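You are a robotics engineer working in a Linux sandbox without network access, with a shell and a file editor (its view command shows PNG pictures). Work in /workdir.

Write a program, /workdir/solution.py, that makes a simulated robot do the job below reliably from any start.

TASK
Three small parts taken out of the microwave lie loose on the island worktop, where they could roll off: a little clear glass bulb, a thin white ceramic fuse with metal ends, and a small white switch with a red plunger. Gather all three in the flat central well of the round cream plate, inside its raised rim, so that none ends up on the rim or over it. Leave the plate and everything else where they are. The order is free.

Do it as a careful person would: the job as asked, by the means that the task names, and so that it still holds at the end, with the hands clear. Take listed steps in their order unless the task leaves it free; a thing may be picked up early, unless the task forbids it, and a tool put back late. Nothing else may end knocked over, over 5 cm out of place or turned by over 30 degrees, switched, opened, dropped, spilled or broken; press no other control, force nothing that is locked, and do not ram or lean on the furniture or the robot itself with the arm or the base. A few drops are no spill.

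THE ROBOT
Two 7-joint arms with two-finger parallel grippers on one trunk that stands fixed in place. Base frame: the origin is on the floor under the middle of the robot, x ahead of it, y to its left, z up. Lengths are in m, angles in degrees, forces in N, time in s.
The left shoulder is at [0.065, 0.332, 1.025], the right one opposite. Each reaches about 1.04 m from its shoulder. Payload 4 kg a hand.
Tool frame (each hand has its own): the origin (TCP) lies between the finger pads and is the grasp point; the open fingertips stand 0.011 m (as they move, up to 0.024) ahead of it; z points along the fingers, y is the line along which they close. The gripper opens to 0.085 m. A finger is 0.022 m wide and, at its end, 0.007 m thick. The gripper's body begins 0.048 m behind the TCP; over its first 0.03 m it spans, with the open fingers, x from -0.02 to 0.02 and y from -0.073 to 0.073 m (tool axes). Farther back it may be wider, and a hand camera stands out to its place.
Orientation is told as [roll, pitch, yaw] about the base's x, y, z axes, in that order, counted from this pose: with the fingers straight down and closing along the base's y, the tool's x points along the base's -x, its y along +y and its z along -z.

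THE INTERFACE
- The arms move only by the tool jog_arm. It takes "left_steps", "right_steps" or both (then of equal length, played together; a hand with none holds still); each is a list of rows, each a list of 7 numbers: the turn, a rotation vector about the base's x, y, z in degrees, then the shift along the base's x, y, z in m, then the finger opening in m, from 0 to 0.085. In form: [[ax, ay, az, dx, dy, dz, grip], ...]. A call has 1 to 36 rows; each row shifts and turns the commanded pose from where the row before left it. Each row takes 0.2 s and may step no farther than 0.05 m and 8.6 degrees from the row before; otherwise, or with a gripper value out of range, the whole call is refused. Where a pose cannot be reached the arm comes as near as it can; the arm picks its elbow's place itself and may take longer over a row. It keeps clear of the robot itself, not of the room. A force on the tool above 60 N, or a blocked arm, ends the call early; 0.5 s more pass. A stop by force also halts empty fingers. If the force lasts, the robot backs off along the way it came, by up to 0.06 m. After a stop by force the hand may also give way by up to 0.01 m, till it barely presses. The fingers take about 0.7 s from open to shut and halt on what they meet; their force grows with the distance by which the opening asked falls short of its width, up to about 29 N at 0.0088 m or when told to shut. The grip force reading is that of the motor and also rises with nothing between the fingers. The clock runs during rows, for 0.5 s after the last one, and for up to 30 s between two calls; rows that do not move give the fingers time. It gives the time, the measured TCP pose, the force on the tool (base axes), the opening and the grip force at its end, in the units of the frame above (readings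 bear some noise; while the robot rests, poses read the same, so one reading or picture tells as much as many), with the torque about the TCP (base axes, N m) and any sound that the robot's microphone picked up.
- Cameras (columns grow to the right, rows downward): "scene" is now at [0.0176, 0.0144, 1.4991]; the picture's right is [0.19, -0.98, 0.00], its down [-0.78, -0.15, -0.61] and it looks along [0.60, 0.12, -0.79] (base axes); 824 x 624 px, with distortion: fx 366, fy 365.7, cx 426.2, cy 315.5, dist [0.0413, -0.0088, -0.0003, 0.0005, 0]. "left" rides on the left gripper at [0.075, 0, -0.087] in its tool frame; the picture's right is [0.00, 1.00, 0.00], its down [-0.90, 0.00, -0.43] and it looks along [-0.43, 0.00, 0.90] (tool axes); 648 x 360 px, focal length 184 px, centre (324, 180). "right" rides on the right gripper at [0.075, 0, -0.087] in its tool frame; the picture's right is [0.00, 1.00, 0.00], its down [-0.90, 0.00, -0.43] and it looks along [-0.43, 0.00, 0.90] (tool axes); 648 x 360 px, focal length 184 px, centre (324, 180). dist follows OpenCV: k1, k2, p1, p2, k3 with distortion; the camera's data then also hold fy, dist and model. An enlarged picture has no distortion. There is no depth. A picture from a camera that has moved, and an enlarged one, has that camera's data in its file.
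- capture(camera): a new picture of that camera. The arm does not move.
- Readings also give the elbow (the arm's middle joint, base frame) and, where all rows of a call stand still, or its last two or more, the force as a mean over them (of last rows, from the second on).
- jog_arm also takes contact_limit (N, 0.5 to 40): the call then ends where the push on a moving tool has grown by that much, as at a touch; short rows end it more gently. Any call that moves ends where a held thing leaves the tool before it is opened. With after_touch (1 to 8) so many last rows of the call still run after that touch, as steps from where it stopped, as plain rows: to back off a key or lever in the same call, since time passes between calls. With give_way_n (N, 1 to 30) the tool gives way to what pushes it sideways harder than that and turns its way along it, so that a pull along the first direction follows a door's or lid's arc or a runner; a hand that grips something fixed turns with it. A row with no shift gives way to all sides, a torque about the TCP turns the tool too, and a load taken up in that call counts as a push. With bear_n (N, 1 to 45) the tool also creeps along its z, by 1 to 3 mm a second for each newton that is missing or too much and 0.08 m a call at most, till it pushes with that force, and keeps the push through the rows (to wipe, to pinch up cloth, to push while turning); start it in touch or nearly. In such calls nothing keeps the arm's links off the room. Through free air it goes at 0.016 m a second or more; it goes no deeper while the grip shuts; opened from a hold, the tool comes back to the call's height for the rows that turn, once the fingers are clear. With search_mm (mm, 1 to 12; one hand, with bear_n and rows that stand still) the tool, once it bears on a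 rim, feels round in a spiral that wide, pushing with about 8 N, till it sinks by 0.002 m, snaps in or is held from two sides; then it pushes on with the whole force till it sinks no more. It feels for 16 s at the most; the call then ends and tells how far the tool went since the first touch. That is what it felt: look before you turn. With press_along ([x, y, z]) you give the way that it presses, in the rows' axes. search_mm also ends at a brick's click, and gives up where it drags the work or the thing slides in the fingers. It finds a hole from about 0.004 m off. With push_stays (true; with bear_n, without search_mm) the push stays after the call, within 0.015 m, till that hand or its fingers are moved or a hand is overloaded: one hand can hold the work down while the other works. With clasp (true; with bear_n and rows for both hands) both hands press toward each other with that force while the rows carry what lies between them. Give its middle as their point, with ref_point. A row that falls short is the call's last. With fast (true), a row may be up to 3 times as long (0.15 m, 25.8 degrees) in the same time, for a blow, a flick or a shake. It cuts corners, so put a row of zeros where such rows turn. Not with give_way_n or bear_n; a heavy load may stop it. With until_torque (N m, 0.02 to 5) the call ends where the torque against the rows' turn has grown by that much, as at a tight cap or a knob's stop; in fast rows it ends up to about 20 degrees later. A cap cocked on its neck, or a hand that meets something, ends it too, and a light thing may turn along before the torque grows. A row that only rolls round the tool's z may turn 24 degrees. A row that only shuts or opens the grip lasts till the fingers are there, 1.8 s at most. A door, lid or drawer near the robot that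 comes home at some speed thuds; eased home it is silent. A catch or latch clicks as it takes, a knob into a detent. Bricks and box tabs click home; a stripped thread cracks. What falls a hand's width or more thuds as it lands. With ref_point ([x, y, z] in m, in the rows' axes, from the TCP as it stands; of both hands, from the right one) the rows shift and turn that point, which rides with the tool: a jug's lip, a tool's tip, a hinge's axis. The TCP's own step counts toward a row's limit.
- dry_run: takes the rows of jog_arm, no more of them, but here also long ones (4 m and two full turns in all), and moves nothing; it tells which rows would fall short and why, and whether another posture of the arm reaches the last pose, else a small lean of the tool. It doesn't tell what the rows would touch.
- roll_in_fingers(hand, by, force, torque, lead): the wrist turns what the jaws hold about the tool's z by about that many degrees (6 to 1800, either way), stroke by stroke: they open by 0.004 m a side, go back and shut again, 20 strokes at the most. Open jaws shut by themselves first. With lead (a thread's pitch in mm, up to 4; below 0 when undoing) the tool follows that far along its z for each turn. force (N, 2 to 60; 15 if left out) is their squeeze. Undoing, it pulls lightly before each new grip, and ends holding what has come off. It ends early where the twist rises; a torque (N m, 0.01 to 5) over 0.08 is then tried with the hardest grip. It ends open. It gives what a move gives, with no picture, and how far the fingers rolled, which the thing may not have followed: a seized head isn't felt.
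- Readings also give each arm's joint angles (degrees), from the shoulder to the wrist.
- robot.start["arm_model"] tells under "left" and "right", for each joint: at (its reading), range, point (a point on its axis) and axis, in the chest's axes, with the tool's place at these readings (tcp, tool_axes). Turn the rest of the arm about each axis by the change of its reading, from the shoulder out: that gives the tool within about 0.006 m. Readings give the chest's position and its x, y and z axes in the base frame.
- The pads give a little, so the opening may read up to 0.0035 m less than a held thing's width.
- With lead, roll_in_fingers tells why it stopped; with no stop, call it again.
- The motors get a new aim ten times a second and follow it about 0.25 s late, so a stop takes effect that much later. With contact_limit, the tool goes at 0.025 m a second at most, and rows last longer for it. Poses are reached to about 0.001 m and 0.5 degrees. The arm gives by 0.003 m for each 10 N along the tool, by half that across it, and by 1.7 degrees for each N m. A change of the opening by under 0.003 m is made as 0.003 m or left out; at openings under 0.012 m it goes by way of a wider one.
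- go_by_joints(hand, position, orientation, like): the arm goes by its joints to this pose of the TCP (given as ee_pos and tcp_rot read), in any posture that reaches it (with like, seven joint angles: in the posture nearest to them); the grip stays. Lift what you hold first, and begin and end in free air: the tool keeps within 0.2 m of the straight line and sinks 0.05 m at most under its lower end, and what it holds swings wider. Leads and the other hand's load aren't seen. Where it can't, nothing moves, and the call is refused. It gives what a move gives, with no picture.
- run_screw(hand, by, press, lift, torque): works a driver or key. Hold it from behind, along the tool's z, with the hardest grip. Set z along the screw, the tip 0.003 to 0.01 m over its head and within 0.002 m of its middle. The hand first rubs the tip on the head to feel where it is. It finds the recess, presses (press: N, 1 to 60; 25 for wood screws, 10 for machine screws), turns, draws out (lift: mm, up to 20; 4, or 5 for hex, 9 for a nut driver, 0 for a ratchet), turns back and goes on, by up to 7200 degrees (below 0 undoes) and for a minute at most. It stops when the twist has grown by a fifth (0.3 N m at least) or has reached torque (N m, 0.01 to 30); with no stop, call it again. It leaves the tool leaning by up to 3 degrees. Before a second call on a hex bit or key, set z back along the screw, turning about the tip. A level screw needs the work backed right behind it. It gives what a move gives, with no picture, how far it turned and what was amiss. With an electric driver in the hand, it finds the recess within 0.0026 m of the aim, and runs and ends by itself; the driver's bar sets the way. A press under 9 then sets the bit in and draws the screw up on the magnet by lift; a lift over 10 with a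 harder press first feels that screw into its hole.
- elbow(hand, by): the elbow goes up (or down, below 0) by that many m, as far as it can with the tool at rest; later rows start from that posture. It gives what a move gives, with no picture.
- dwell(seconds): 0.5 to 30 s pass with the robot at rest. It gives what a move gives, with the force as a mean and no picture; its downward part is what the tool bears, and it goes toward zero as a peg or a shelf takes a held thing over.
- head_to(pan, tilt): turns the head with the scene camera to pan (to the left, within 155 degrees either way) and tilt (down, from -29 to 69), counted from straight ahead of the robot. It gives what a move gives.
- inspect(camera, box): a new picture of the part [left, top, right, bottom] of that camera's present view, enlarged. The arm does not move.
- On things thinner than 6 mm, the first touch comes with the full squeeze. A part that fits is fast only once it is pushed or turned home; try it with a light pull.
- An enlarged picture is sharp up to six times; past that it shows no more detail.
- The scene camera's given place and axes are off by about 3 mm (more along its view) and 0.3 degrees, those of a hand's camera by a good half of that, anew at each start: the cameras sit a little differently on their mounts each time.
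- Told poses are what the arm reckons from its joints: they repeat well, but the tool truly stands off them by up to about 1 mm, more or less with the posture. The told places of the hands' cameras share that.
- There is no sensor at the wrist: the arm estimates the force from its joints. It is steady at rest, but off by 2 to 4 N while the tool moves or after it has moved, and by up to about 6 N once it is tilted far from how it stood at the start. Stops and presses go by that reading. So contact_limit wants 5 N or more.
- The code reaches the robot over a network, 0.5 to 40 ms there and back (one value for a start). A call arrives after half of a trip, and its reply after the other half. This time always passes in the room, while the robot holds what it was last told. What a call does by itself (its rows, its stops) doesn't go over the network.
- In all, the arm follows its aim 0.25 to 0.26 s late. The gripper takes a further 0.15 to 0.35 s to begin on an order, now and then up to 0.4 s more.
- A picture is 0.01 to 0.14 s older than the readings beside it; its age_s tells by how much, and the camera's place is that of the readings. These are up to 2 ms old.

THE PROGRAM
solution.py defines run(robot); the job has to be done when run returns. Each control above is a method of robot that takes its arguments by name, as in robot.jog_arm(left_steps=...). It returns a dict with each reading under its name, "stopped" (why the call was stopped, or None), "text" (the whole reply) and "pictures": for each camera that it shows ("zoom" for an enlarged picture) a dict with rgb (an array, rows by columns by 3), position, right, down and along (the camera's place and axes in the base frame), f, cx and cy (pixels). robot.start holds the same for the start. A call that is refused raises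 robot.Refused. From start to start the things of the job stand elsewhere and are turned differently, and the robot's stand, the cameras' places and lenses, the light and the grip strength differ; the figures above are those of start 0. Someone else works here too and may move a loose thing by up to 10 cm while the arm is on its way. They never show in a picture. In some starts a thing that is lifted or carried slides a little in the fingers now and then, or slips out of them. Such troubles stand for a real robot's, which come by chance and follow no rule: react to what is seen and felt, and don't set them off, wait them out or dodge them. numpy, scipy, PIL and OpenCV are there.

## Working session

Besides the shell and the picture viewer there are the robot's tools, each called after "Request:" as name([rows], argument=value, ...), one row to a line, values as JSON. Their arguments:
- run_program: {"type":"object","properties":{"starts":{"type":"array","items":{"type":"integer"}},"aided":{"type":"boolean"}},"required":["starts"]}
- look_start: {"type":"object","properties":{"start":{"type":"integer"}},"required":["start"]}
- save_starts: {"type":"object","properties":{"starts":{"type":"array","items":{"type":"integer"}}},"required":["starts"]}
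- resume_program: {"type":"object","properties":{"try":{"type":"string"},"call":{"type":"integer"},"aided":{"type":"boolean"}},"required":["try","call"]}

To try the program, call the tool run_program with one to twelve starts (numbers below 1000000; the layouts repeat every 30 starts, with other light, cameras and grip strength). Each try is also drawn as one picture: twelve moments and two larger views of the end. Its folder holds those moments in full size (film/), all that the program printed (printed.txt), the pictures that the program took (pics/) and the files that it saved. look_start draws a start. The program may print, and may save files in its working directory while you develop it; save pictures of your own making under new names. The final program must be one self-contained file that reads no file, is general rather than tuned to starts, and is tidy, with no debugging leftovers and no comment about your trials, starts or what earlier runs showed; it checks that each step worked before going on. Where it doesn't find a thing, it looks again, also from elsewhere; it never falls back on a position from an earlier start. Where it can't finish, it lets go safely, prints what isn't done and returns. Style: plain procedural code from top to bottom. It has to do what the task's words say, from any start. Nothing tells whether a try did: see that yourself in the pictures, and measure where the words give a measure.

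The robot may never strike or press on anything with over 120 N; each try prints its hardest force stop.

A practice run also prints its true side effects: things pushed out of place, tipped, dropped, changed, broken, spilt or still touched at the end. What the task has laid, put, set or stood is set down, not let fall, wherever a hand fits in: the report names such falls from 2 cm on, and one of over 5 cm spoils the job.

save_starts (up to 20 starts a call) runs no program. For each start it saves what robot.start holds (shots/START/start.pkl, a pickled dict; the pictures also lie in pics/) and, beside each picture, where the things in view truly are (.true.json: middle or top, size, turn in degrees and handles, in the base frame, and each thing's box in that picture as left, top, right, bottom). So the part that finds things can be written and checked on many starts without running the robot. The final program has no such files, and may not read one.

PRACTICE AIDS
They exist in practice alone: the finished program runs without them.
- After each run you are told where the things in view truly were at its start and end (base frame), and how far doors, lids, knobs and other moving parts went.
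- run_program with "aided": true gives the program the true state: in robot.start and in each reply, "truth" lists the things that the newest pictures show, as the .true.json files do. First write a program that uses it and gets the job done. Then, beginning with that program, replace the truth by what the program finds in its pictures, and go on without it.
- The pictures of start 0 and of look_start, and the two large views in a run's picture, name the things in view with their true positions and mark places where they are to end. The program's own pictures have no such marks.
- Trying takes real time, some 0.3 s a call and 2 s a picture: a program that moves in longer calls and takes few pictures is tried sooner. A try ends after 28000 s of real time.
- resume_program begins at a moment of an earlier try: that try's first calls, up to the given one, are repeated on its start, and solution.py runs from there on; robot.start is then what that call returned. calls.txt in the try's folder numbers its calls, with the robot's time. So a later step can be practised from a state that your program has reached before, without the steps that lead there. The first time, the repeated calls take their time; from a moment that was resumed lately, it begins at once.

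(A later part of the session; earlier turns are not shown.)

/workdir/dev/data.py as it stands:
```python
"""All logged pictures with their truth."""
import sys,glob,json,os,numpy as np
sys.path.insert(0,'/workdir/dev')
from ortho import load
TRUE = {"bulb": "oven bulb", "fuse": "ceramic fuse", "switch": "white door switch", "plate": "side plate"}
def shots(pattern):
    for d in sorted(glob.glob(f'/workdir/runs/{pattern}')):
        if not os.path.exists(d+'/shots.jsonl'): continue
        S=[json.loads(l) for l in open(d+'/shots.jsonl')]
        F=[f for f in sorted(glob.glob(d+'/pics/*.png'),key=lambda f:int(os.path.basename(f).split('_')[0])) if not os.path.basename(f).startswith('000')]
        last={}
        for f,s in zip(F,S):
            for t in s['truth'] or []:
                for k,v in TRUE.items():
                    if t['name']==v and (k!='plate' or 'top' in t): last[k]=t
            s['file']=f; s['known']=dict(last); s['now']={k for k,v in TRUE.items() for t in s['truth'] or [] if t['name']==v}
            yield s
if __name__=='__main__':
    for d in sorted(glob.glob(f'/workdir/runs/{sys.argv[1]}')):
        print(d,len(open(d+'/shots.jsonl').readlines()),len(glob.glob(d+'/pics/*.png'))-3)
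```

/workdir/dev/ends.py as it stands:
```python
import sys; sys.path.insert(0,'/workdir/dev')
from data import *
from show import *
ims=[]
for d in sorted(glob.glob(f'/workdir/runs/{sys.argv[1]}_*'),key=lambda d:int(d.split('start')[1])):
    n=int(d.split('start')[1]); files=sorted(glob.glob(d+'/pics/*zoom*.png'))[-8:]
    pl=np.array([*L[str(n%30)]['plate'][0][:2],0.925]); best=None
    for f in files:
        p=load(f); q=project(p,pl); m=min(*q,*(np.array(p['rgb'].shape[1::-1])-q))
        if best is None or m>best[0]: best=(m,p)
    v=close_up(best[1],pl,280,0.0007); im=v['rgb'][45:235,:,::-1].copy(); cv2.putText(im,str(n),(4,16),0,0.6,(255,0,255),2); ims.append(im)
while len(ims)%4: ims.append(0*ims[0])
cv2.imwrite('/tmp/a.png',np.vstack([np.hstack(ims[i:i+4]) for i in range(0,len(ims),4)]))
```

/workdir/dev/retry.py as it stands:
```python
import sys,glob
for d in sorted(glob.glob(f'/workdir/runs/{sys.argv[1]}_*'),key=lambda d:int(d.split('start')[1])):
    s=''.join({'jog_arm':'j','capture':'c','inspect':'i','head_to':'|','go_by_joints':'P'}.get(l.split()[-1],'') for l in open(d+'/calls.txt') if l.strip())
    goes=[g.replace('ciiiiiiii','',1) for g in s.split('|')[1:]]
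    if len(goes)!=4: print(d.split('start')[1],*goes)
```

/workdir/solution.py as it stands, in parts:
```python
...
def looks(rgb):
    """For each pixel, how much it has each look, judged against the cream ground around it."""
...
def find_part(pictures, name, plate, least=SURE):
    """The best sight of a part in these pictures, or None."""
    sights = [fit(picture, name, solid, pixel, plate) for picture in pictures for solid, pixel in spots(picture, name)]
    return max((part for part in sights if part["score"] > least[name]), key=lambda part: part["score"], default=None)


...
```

View /tmp/b.png

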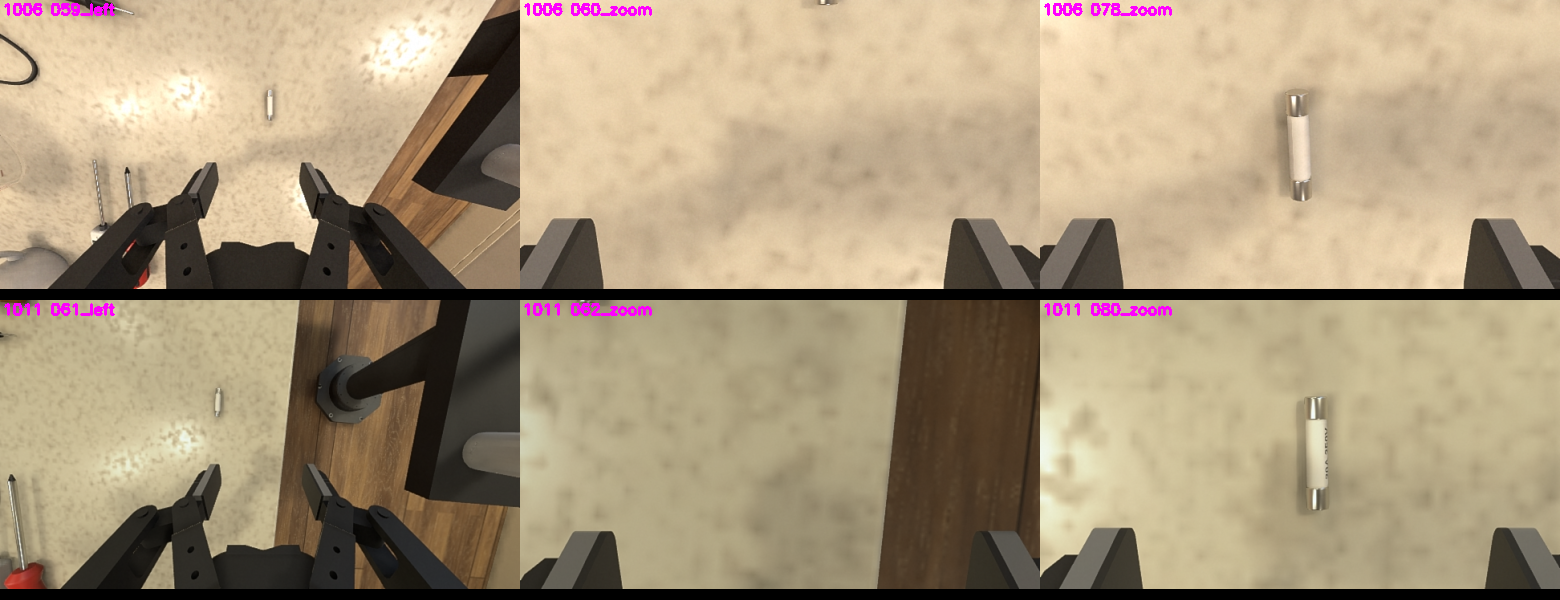

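Request:
run_program(starts=[1024,1025,1026,1027,1028,1029])

```text
start 1024: the program ran to its end; ended at 301 s after 146 calls; force stops 0; side effects: none; picture: runs/016_start1024/film.png
truly, at the start (base frame, m): oven bulb middle [0.721, -0.232, 0.941], turned -36.0 degrees; side plate top [0.701, -0.005, 0.921], turned -170.0 degrees; ceramic fuse middle [0.629, 0.167, 0.918], turned -100.0 degrees; white door switch middle [0.558, 0.052, 0.923], turned 98.0 degrees
truly, at the end (base frame, m): oven bulb middle [0.697, -0.034, 0.947], turned -8.0 degrees; side plate top [0.701, -0.005, 0.921], turned -170.0 degrees; ceramic fuse middle [0.677, 0.006, 0.924], turned -28.0 degrees; white door switch middle [0.719, 0.007, 0.929], turned 63.0 degrees
truly, parts that move: white door switch plunger slides from 0 (shut) to 10 (open) mm: -0 at the start, -0 to -0 on the way, -0 at the end; centre left drawer slides from 0 (shut) to 420 (open) mm: 0 at the start, 0 to 0 on the way, 0 at the end; multimeter dial turns from -60 (shut) to 60 (open) degrees: -60 at the start, -60 to -60 on the way, -60 at the end; centre right drawer slides from 0 (shut) to 420 (open) mm: 0 at the start, 0 to 0 on the way, 0 at the end
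All three parts are in the well of the plate.

start 1025: the program ran to its end; ended at 291 s after 144 calls; force stops 0; side effects: none; picture: runs/016_start1025/film.png
truly, at the start (base frame, m): oven bulb middle [0.614, -0.084, 0.941], turned 153.0 degrees; side plate top [0.77, 0.05, 0.921], turned -90.0 degrees; ceramic fuse middle [0.608, 0.138, 0.918], turned -19.0 degrees; white door switch middle [0.697, 0.182, 0.923], turned 52.0 degrees; side plate middle [0.77, 0.05, 0.925], turned -90.0 degrees
truly, at the end (base frame, m): oven bulb middle [0.754, 0.027, 0.947], turned -168.0 degrees; side plate top [0.77, 0.05, 0.921], turned -90.0 degrees; ceramic fuse middle [0.749, 0.063, 0.924], turned -22.0 degrees; white door switch middle [0.789, 0.061, 0.929], turned 68.0 degrees
truly, parts that move: multimeter dial turns from -60 (shut) to 60 (open) degrees: -60 at the start, -60 to -60 on the way, -60 at the end; centre left drawer slides from 0 (shut) to 420 (open) mm: 0 at the start, 0 to 0 on the way, 0 at the end; white door switch plunger slides from 0 (shut) to 10 (open) mm: -0 at the start, -0 to -0 on the way, -0 at the end; centre right drawer slides from 0 (shut) to 420 (open) mm: 0 at the start, 0 to 0 on the way, 0 at the end
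All three parts are in the well of the plate.

start 1026: the program ran to its end; ended at 231 s after 114 calls; force stops 0; side effects: none; picture: runs/016_start1026/film.png
truly, at the start (base frame, m): oven bulb middle [0.951, -0.15, 0.941], turned 115.0 degrees; side plate top [0.72, 0.007, 0.921], turned -143.0 degrees; ceramic fuse middle [0.602, 0.347, 0.918], turned -178.0 degrees; white door switch middle [0.708, 0.392, 0.923], turned -53.0 degrees
truly, at the end (base frame, m): oven bulb middle [0.72, -0.022, 0.947], turned 127.0 degrees; side plate top [0.72, 0.007, 0.921], turned -143.0 degrees; ceramic fuse middle [0.701, 0.019, 0.924], turned 154.0 degrees; white door switch middle [0.742, 0.02, 0.929], turned -116.0 degrees
truly, parts that move: white door switch plunger slides from 0 (shut) to 10 (open) mm: -0 at the start, -0 to -0 on the way, -0 at the end; multimeter dial turns from -60 (shut) to 60 (open) degrees: -60 at the start, -60 to -60 on the way, -60 at the end; centre left drawer slides from 0 (shut) to 420 (open) mm: 0 at the start, 0 to 0 on the way, 0 at the end; outer right drawer slides from 0 (shut) to 420 (open) mm: 0 at the start, 0 to 0 on the way, 0 at the end; centre right drawer slides from 0 (shut) to 420 (open) mm: 0 at the start, 0 to 0 on the way, 0 at the end
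All three parts are in the well of the plate.

start 1027: the program ran to its end; ended at 231 s after 117 calls; force stops 0; side effects: none; picture: runs/016_start1027/film.png
truly, at the start (base frame, m): oven bulb middle [0.654, -0.197, 0.941], turned 76.0 degrees; side plate top [0.749, -0.022, 0.921], turned 177.0 degrees; ceramic fuse middle [0.601, -0.025, 0.918], turned -122.0 degrees; white door switch middle [0.731, 0.164, 0.923], turned 160.0 degrees; side plate middle [0.749, -0.022, 0.925], turned 177.0 degrees
truly, at the end (base frame, m): oven bulb middle [0.749, -0.052, 0.947], turned 87.0 degrees; side plate top [0.749, -0.022, 0.921], turned 177.0 degrees; ceramic fuse middle [0.726, -0.008, 0.924], turned -156.0 degrees; white door switch middle [0.769, -0.004, 0.929], turned 115.0 degrees
truly, parts that move: multimeter dial turns from -60 (shut) to 60 (open) degrees: -60 at the start, -60 to -60 on the way, -60 at the end; centre left drawer slides from 0 (shut) to 420 (open) mm: 0 at the start, 0 to 0 on the way, 0 at the end; white door switch plunger slides from 0 (shut) to 10 (open) mm: -0 at the start, -0 to -0 on the way, -0 at the end; centre right drawer slides from 0 (shut) to 420 (open) mm: 0 at the start, 0 to 0 on the way, 0 at the end
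All three parts are in the well of the plate.

start 1028: the program ran to its end; ended at 225 s after 115 calls; force stops 0; side effects: none; picture: runs/016_start1028/film.png
truly, at the start (base frame, m): oven bulb middle [0.89, -0.026, 0.941], turned -23.0 degrees; side plate top [0.731, 0.139, 0.921], turned 178.0 degrees; ceramic fuse middle [0.65, 0.437, 0.918], turned -177.0 degrees; white door switch middle [0.697, 0.269, 0.923], turned -20.0 degrees; side plate middle [0.731, 0.139, 0.925], turned 178.0 degrees
truly, at the end (base frame, m): oven bulb middle [0.732, 0.11, 0.947], turned -18.0 degrees; side plate top [0.731, 0.139, 0.921], turned 178.0 degrees; ceramic fuse middle [0.699, 0.139, 0.924], turned 135.0 degrees; white door switch middle [0.748, 0.153, 0.929], turned -18.0 degrees
truly, parts that move: white door switch plunger slides from 0 (shut) to 10 (open) mm: -0 at the start, -0 to -0 on the way, -0 at the end; centre left drawer slides from 0 (shut) to 420 (open) mm: 0 at the start, 0 to 0 on the way, 0 at the end; multimeter dial turns from -60 (shut) to 60 (open) degrees: -60 at the start, -60 to -60 on the way, -60 at the end; centre right drawer slides from 0 (shut) to 420 (open) mm: 0 at the start, 0 to 0 on the way, 0 at the end; outer right drawer slides from 0 (shut) to 420 (open) mm: 0 at the start, 0 to 0 on the way, 0 at the end
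All three parts are in the well of the plate.

start 1029: the program ran to its end; ended at 284 s after 132 calls; force stops 0; side effects: none; picture: runs/016_start1029/film.png
truly, at the start (base frame, m): oven bulb middle [0.783, -0.128, 0.941], turned 180.0 degrees; side plate top [0.77, 0.0, 0.921], turned -90.0 degrees; ceramic fuse middle [0.685, 0.149, 0.918], turned 36.0 degrees; white door switch middle [0.796, 0.135, 0.923], turned -152.0 degrees
truly, at the end (base frame, m): oven bulb middle [0.769, -0.031, 0.947], turned 129.0 degrees; side plate top [0.77, 0.0, 0.921], turned -90.0 degrees; ceramic fuse middle [0.745, 0.002, 0.924], turned 25.0 degrees; white door switch middle [0.789, 0.017, 0.929], turned -85.0 degrees
truly, parts that move: white door switch plunger slides from 0 (shut) to 10 (open) mm: -0 at the start, -0 to -0 on the way, -0 at the end; multimeter dial turns from -60 (shut) to 60 (open) degrees: -60 at the start, -60 to -60 on the way, -60 at the end; centre left drawer slides from 0 (shut) to 420 (open) mm: 0 at the start, 0 to 0 on the way, 0 at the end; centre right drawer slides from 0 (shut) to 420 (open) mm: 0 at the start, 0 to 0 on the way, 0 at the end
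All three parts are in the well of the plate.
```

```bash
cd /workdir && python3 dev/retry.py 016; python3 dev/ends.py 016; for s in 1024 1025 1029; do echo == $s; ls runs/016_start$s/pics | grep -E 'png' | tr '\n' ' ' | sed 's/_zoom.png/z/g; s/.png//g'; echo; done; md5sum solution.py
```

```text
1024 jjcijcijjjcijjjjcjjjjjjjjP jjcijcijjjjjjjjjjP jjcijcijjjjjjjjjcjjjjjjjjP jjcijcijjjjjjjcjjjjjjjjP 
1025 jjcijcijjjcijjjjcjjjjjjjP jjcijcijjjjjjjjjP jjcijcijjjjjjjjcjjjjjjjjP jjcijcijjjjjjjcjjjjjjjjjP 
1029 jjcijP jjcijcijjjcijjjjcjjjjjjjjP jjcijcijjjjjjjjcjjjjjjjP jjcijcijjjjjjjcjjjjjjjjP 
== 1024
000_left 000_right 000_scene 006_scene 007z 008z 009z 010z 011z 012z 013z 014z 018_left 019z 021_left 022z 027_left 028z 034_left 048_scene 049z 050z 051z 052z 053z 054z 055z 056z 060_left 061z 063_left 064z 080_scene 081z 082z 083z 084z 085z 086z 087z 088z 092_left 093z 095_left 096z 108_left 120_scene 121z 122z 123z 124z 125z 126z 127z 128z 132_right 133z 135_right 136z 145_right 157_scene 158z 159z 160z 161z 162z 163z 164z 165z 
== 1025
000_left 000_right 000_scene 006_scene 007z 008z 009z 010z 011z 012z 013z 014z 018_left 019z 021_left 022z 027_left 028z 034_left 047_scene 048z 049z 050z 051z 052z 053z 054z 055z 059_left 060z 062_left 063z 078_scene 079z 080z 081z 082z 083z 084z 085z 086z 090_left 091z 093_left 094z 104_left 117_scene 118z 119z 120z 121z 122z 123z 124z 125z 129_left 130z 132_left 133z 142_left 155_scene 156z 157z 158z 159z 160z 161z 162z 163z 
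== 1029
000_left 000_right 000_scene 006_scene 007z 008z 009z 010z 011z 012z 013z 014z 018_left 019z 025_scene 026z 027z 028z 029z 030z 031z 032z 033z 037_left 038z 041_left 042z 047_left 048z 054_left 068_scene 069z 070z 071z 072z 073z 074z 075z 076z 080_right 081z 083_right 084z 094_right 106_scene 107z 108z 109z 110z 111z 112z 113z 114z 118_right 119z 121_right 122z 131_right 143_scene 144z 145z 146z 147z 148z 149z 150z 151z 
a07d9f5c177e9149b53909d318b831a0  solution.py
```

View /tmp/a.png

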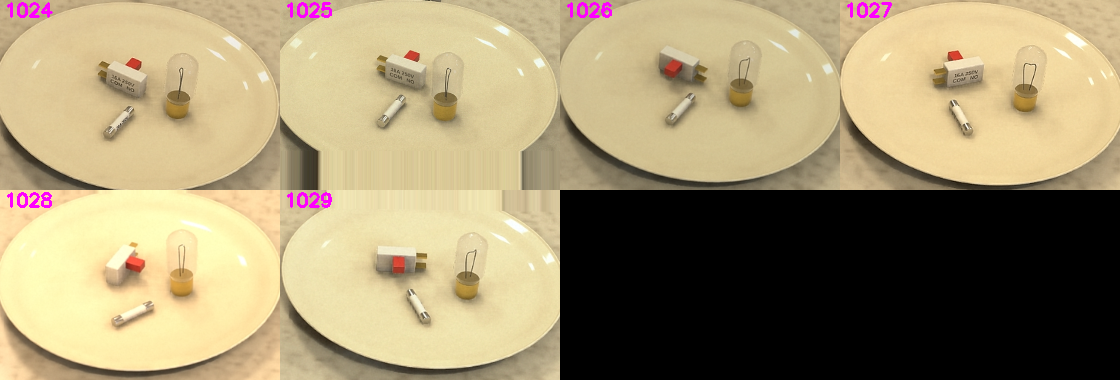

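```bash
cd /workdir && sed -n 48,70p runs/016_start1024/calls.txt | tr '\n' ';'; echo; sed -n 47,69p runs/016_start1025/calls.txt | tr '\n' ';'; echo; sed -n 68,90p runs/016_start1024/calls.txt | tr '\n' ';'; echo
cat > /tmp/m.py <<'E'
import cv2,numpy as np,json,sys
sys.path.insert(0,'/workdir')
import solution as S
def load(r,p):
    j=json.load(open(f'runs/{r}/pics/{p}.json'))
    return j
rows=[('016_start1024',['063_left','064_zoom','092_left']),
('016_start1025',['062_left','063_zoom','090_left']),
('016_start1029',['018_left','019_zoom','037_left']),
]
out=[]
for r,ps in rows:
    l=[]
    for p in ps:
        im=cv2.imread(f'runs/{r}/pics/{p}.png')
        s=min(520/im.shape[1],300/im.shape[0])
        im=cv2.resize(im,None,fx=s,fy=s,interpolation=cv2.INTER_AREA)
        c=np.zeros((300,520,3),np.uint8); c[:im.shape[0],:im.shape[1]]=im
        cv2.putText(c,r[-4:]+' '+p,(2,14),0,0.5,(255,0,255),2)
        l.append(c)
    out.append(np.hstack(l))
cv2.imwrite('/tmp/b.png',np.vstack(out))
print(load('016_start1024','064_zoom'))
E
python3 /tmp/m.py
```

```text
48 87.9 s inspect;49 125.2 s jog_arm;50 127.3 s jog_arm;51 127.3 s capture;52 127.4 s inspect;53 129.2 s jog_arm;54 129.3 s capture;55 129.3 s inspect;56 132.1 s jog_arm;57 133.2 s jog_arm;58 135.5 s jog_arm;59 137.8 s jog_arm;60 138.7 s jog_arm;61 140.6 s jog_arm;62 142.6 s jog_arm;63 143.5 s jog_arm;64 145.4 s jog_arm;65 147.3 s jog_arm;66 152.1 s go_by_joints;67 153.1 s head_to;68 153.1 s capture;69 153.2 s inspect;70 153.2 s inspect;
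47 87.6 s inspect;48 121.5 s jog_arm;49 123.6 s jog_arm;50 123.7 s capture;51 123.7 s inspect;52 125.3 s jog_arm;53 125.4 s capture;54 125.4 s inspect;55 128.4 s jog_arm;56 129.6 s jog_arm;57 131.9 s jog_arm;58 134.5 s jog_arm;59 136.6 s jog_arm;60 138.3 s jog_arm;61 139.2 s jog_arm;62 141.3 s jog_arm;63 143.2 s jog_arm;64 145.7 s go_by_joints;65 146.7 s head_to;66 146.7 s capture;67 146.7 s inspect;68 146.8 s inspect;69 146.9 s inspect;
68 153.1 s capture;69 153.2 s inspect;70 153.2 s inspect;71 153.3 s inspect;72 153.4 s inspect;73 153.4 s inspect;74 153.5 s inspect;75 153.6 s inspect;76 153.6 s inspect;77 190.8 s jog_arm;78 192.9 s jog_arm;79 192.9 s capture;80 192.9 s inspect;81 194.8 s jog_arm;82 194.8 s capture;83 194.8 s inspect;84 197.7 s jog_arm;85 198.8 s jog_arm;86 201.1 s jog_arm;87 203.4 s jog_arm;88 204.3 s jog_arm;89 206.1 s jog_arm;90 207.3 s jog_arm;
{'position': [0.6202, 0.1275, 1.0944], 'right': [-0.9824, 0.1866, -0.0024], 'down': [0.1829, 0.9653, 0.1865], 'along': [0.0372, 0.1827, -0.9825], 'f': 788.5, 'cx': 330.4, 'cy': 150.0, 'age_s': 0.097}
```

View /tmp/b.png

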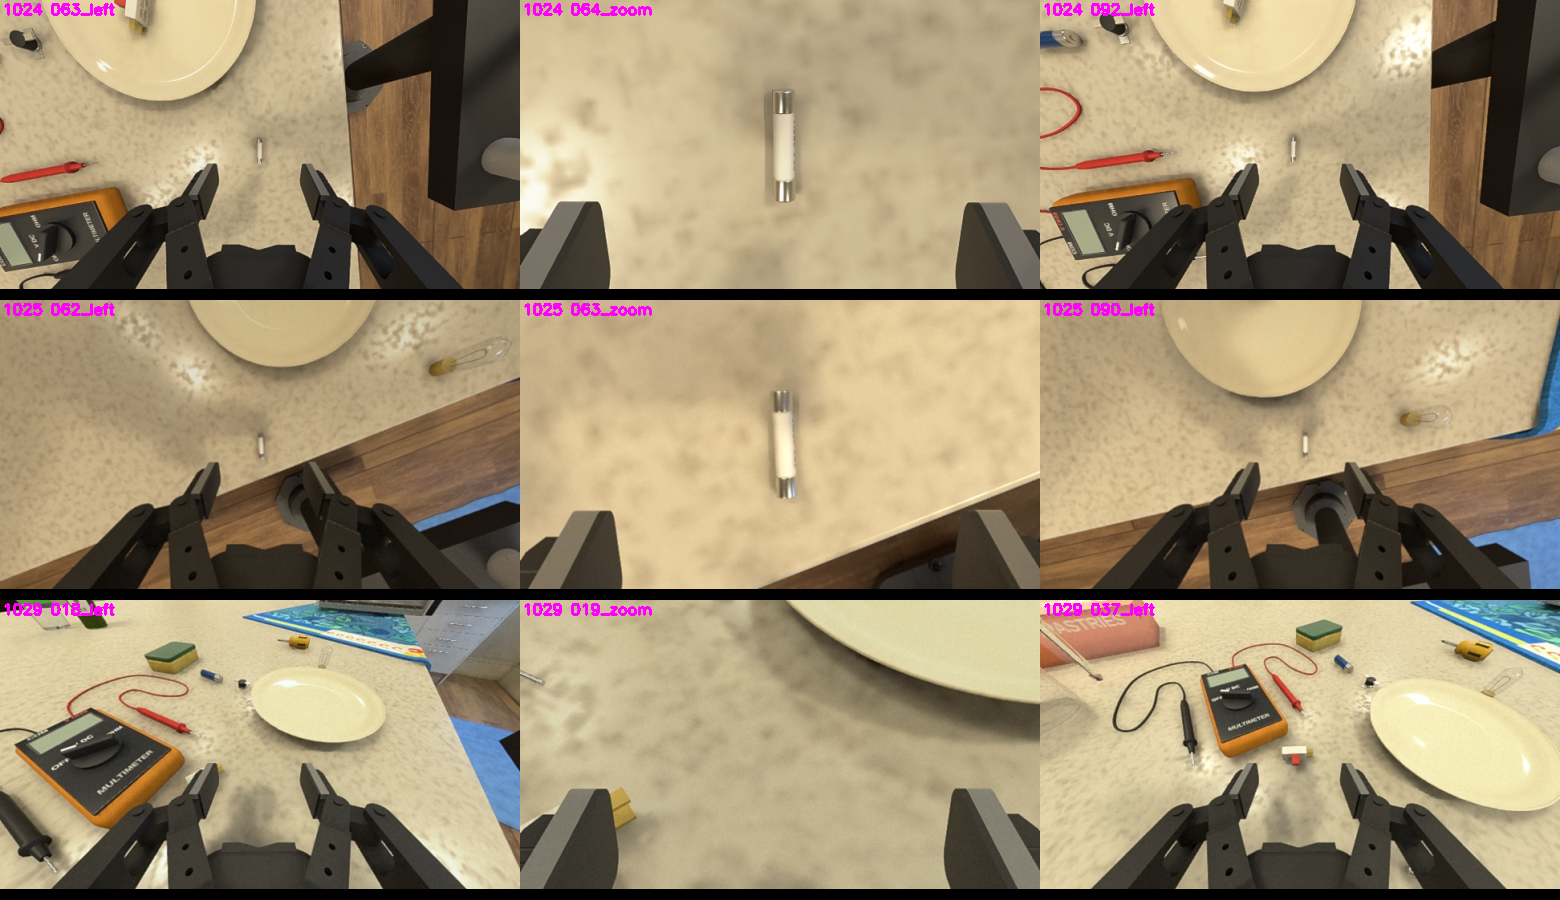

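```bash
cd /workdir && cat > /tmp/m2.py <<'E'
import cv2,numpy as np,json,sys
sys.path.insert(0,'/workdir')
import solution as S
def pic(r,p):
    j=json.load(open(f'runs/{r}/pics/{p}.json'))
    j={k:(np.array(v) if isinstance(v,list) else v) for k,v in j.items()}
    j['rgb']=cv2.imread(f'runs/{r}/pics/{p}.png')[...,::-1].copy()
    j['looks']=S.looks(j['rgb'])
    return j
for r,ps,pl in [('016_start1024',['064_zoom','096_zoom'],(0.701,-0.005)),('016_start1025',['063_zoom','094_zoom'],(0.77,0.05))]:
    for p in ps:
        f=S.find_part([pic(r,p)],'fuse',np.array(pl))
        print(r,p,f['centre'].round(4),round(f['yaw'],1))
E
python3 /tmp/m2.py; grep -n "^def move" -A45 solution.py; grep -n "^def shift" -A14 solution.py; grep -n "^def set_fingers" -A14 solution.py;  grep -n "^def jog" -A30 solution.py
```

```text
016_start1024 064_zoom [0.6288 0.1674 0.9181] 80.5
016_start1024 096_zoom [0.6857 0.1621 0.9181] 81.5
016_start1025 063_zoom [0.6091 0.136  0.9181] 161.5
016_start1025 094_zoom [0.6149 0.0383 0.9181] 166.5
668:def move(job, hand, position, lean, opening, speed=0.15, touch=None):
669-    """Go straight to a pose.  Tells "there", "touched" (with touch, a force in N) or "stopped"."""
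670-    here, axes = job["aims"].pop(hand, None) or measured_pose(job, hand)
671-    change = wrap(lean - lean_of(axes))
672-    length = max(np.linalg.norm(position - here) / (0.2 * speed), np.linalg.norm(change) / 4.5, 0.5)
673-    if touch:
674-        shares = np.linspace(0, 1, int(np.ceil(length)) + 1)[1:]
675-    else:
676-        shares = (1 - np.cos(np.linspace(0, np.pi, int(np.ceil(length)) + 2)[1:])) / 2
677-    rows = []
678-    for share, step in zip(shares, np.diff(shares, prepend=0)):
679-        following = tool_axes(*(lean - (1 - share) * change))
680-        rows.append([*turn_between(axes, following), *(step * (position - here)), opening])
681-        axes = following
682-    guard = {"contact_limit": touch} if touch else {}
683-    for first in range(0, len(rows), 36):
684-        reply = call(job, "jog_arm", **{hand + "_steps": np.array(rows[first:first + 36]).tolist()}, **guard)
685-        if reply["stopped"]:
686-            return "touched" if touch and "force on the tool" in reply["stopped"] else "stopped"
687-    reached, reached_axes = measured_pose(job, hand)
688-    lag = position - reached
689-    if touch and lag @ (position - here) > 2 * MM * np.linalg.norm(position - here):
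690-        job["aims"][hand] = (position, axes)  # the arm gives before the force limit is met: ease off
691-        move(job, hand, reached + 0.2 * lag, lean, opening)
692-        return "touched"
693-    if np.linalg.norm(lag) > 5 * MM or np.linalg.norm(turn_between(reached_axes, axes)) > 3:
694-        return "stopped"
695-    job["aims"][hand] = (position, axes)
696-    return "there"
697-
698-
699-def shift(job, hand, offset, opening, speed=0.08, touch=None):
700-    """Move the tool by an offset without turning it."""
701-    position, axes = job["aims"].get(hand) or measured_pose(job, hand)
702-    return move(job, hand, position + offset, lean_of(axes), opening, speed, touch)
703-
704-
705-def set_fingers(job, hand, opening):
706-    """Open or shut the fingers and wait for them."""
707-    call(job, "jog_arm", **{hand + "_steps": [[0, 0, 0, 0, 0, 0, opening]] * 4})
708-
709-
710-def park(job, hand):
711-    """Raise an empty hand and take it out of the head camera's view, with the elbow up."""
712-    side = 1 if hand == "left" else -1
713-    spot, lean = np.array([0.35, 0.6 * side, 1.17]), (43 * side, 0, 0)
699:def shift(job, hand, offset, opening, speed=0.08, touch=None):
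700-    """Move the tool by an offset without turning it."""
701-    position, axes = job["aims"].get(hand) or measured_pose(job, hand)
702-    return move(job, hand, position + offset, lean_of(axes), opening, speed, touch)
703-
704-
705-def set_fingers(job, hand, opening):
706-    """Open or shut the fingers and wait for them."""
707-    call(job, "jog_arm", **{hand + "_steps": [[0, 0, 0, 0, 0, 0, opening]] * 4})
708-
709-
710-def park(job, hand):
711-    """Raise an empty hand and take it out of the head camera's view, with the elbow up."""
712-    side = 1 if hand == "left" else -1
713-    spot, lean = np.array([0.35, 0.6 * side, 1.17]), (43 * side, 0, 0)
705:def set_fingers(job, hand, opening):
706-    """Open or shut the fingers and wait for them."""
707-    call(job, "jog_arm", **{hand + "_steps": [[0, 0, 0, 0, 0, 0, opening]] * 4})
708-
709-
710-def park(job, hand):
711-    """Raise an empty hand and take it out of the head camera's view, with the elbow up."""
712-    side = 1 if hand == "left" else -1
713-    spot, lean = np.array([0.35, 0.6 * side, 1.17]), (43 * side, 0, 0)
714-    opening = float(np.clip(job["readings"][hand + "_opening"], 0, 0.085))
715-    if np.linalg.norm(measured_pose(job, hand)[0] - spot) < 0.01:
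716-        return
717-    for slant in (0.7, 0.0):
718-        position, _ = measured_pose(job, hand)
719-        if position[2] < 1.11:
```

```bash
cd /workdir && cmp solution.py final_v1.py && cat > solution.py <<'E'
def run(robot):
    print(robot.start["left_ee_pos"], robot.start["left_opening"])
    robot.capture(camera="left")
E
```

```text
(no output)
```

Request:
resume_program(try="016_start1024", call=57)

```text
start 1024: the program ran to its end; ended at 133 s after 1 calls; force stops 0; side effects: none; picture: runs/017_start1024/film.png
truly, at the start (base frame, m): oven bulb middle [0.721, -0.232, 0.941], turned -36.0 degrees; side plate top [0.701, -0.005, 0.921], turned -170.0 degrees; ceramic fuse middle [0.629, 0.167, 0.918], turned -100.0 degrees; white door switch middle [0.558, 0.052, 0.923], turned 98.0 degrees
truly, at the end (base frame, m): oven bulb middle [0.721, -0.232, 0.941], turned -36.0 degrees; side plate top [0.701, -0.005, 0.921], turned -170.0 degrees; ceramic fuse middle [0.644, 0.165, 0.918], turned -101.0 degrees; white door switch middle [0.719, 0.007, 0.929], turned 63.0 degrees; side plate middle [0.701, -0.005, 0.925], turned -170.0 degrees; centre left drawer middle [0.737, 0.182, 0.752], slid to 0.0 (shut 0.0, open 0.42); multimeter dial middle [0.879, 0.22, 0.95], turned to -60.0 degrees (shut -60.0, open 60.0); multimeter middle [0.9, 0.22, 0.93], turned -90.0 degrees; red probe middle [0.889, 0.145, 0.921], turned -180.0 degrees; spare thermostat middle [0.85, 0.005, 0.921], turned -90.0 degrees; black probe middle [0.889, 0.295, 0.921], turned 180.0 degrees; aa battery middle [0.92, 0.008, 0.922], turned -5.0 degrees; red test lead middle [1.017, 0.116, 0.917]; black test lead middle [1.017, 0.323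, 0.917]
truly, parts that move: centre left drawer slides from 0 (shut) to 420 (open) mm: 0 at the start, 0 to 0 on the way, 0 at the end; multimeter dial turns from -60 (shut) to 60 (open) degrees: -60 at the start, -60 to -60 on the way, -60 at the end; centre right drawer slides from 0 (shut) to 420 (open) mm: 0 at the start, 0 to 0 on the way, 0 at the end
[0.6303, 0.1734, 0.9754] 0.0208
```

Request:
resume_program(try="016_start1025", call=56)

```text
start 1025: the program ran to its end; ended at 130 s after 1 calls; force stops 0; side effects: none; picture: runs/018_start1025/film.png
truly, at the start (base frame, m): oven bulb middle [0.614, -0.084, 0.941], turned 153.0 degrees; side plate top [0.77, 0.05, 0.921], turned -90.0 degrees; ceramic fuse middle [0.608, 0.138, 0.918], turned -19.0 degrees; white door switch middle [0.697, 0.182, 0.923], turned 52.0 degrees; side plate middle [0.77, 0.05, 0.925], turned -90.0 degrees
truly, at the end (base frame, m): oven bulb middle [0.614, -0.084, 0.941], turned 153.0 degrees; side plate top [0.77, 0.05, 0.921], turned -90.0 degrees; ceramic fuse middle [0.608, 0.052, 0.918], turned -23.0 degrees; white door switch middle [0.789, 0.061, 0.929], turned 68.0 degrees; side plate middle [0.77, 0.05, 0.925], turned -90.0 degrees; centre left drawer middle [0.787, 0.232, 0.752], slid to 0.0 (shut 0.0, open 0.42); spare thermostat middle [0.9, 0.055, 0.921], turned -90.0 degrees; red probe middle [0.939, 0.195, 0.921], turned -180.0 degrees; multimeter middle [0.95, 0.27, 0.93], turned -90.0 degrees; aa battery middle [0.97, 0.058, 0.922], turned -5.0 degrees; centre right drawer middle [0.787, -0.191, 0.752], slid to 0.0 (shut 0.0, open 0.42); stubby screwdriver middle [0.891, -0.2, 0.929], turned 10.0 degrees
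truly, parts that move: multimeter dial turns from -60 (shut) to 60 (open) degrees: -60 at the start, -60 to -60 on the way, -60 at the end; centre left drawer slides from 0 (shut) to 420 (open) mm: 0 at the start, 0 to 0 on the way, 0 at the end; centre right drawer slides from 0 (shut) to 420 (open) mm: 0 at the start, 0 to 0 on the way, 0 at the end
[0.5918, 0.143, 0.9752] 0.0202
```

```bash
cd /workdir && cp final_v1.py solution.py && md5sum solution.py && ls -t runs | head -4
```

```text
a07d9f5c177e9149b53909d318b831a0  solution.py
018_start1025
017_start1024
016_start1025
016_start1024
```

```bash
cd /workdir && cat > solution.py <<'E'
def run(robot):
    robot.dwell(seconds=5)
    robot.capture(camera="left")
E
```

```text
(no output)
```

Request:
resume_program(try="016_start1024", call=57)

```text
start 1024: the program ran to its end; ended at 139 s after 2 calls; force stops 0; side effects: none; picture: runs/019_start1024/film.png
truly, at the start (base frame, m): oven bulb middle [0.721, -0.232, 0.941], turned -36.0 degrees; side plate top [0.701, -0.005, 0.921], turned -170.0 degrees; ceramic fuse middle [0.629, 0.167, 0.918], turned -100.0 degrees; white door switch middle [0.558, 0.052, 0.923], turned 98.0 degrees
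truly, at the end (base frame, m): oven bulb middle [0.721, -0.232, 0.941], turned -36.0 degrees; side plate top [0.701, -0.005, 0.921], turned -170.0 degrees; ceramic fuse middle [0.686, 0.162, 0.918], turned -100.0 degrees; white door switch middle [0.719, 0.007, 0.929], turned 63.0 degrees; side plate middle [0.701, -0.005, 0.925], turned -170.0 degrees; centre left drawer middle [0.737, 0.182, 0.752], slid to 0.0 (shut 0.0, open 0.42); multimeter dial middle [0.879, 0.22, 0.95], turned to -60.0 degrees (shut -60.0, open 60.0); multimeter middle [0.9, 0.22, 0.93], turned -90.0 degrees; red probe middle [0.889, 0.145, 0.921], turned -180.0 degrees; spare thermostat middle [0.85, 0.005, 0.921], turned -90.0 degrees; black probe middle [0.889, 0.295, 0.921], turned 180.0 degrees; aa battery middle [0.92, 0.008, 0.922], turned -5.0 degrees; red test lead middle [1.017, 0.116, 0.917]; black test lead middle [1.017, 0.323, 0.917]
truly, parts that move: white door switch plunger slides from 0 (shut) to 10 (open) mm: -0 at the start, -0 to -0 on the way, -0 at the end; centre left drawer slides from 0 (shut) to 420 (open) mm: 0 at the start, 0 to 0 on the way, 0 at the end; multimeter dial turns from -60 (shut) to 60 (open) degrees: -60 at the start, -60 to -60 on the way, -60 at the end
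```

```bash
cd /workdir && cp final_v1.py solution.py && md5sum solution.py && cmp solution.py runs/016_start1029/solution.py && echo same && python3 -c "import solution"
```

```text
a07d9f5c177e9149b53909d318b831a0  solution.py
same
```

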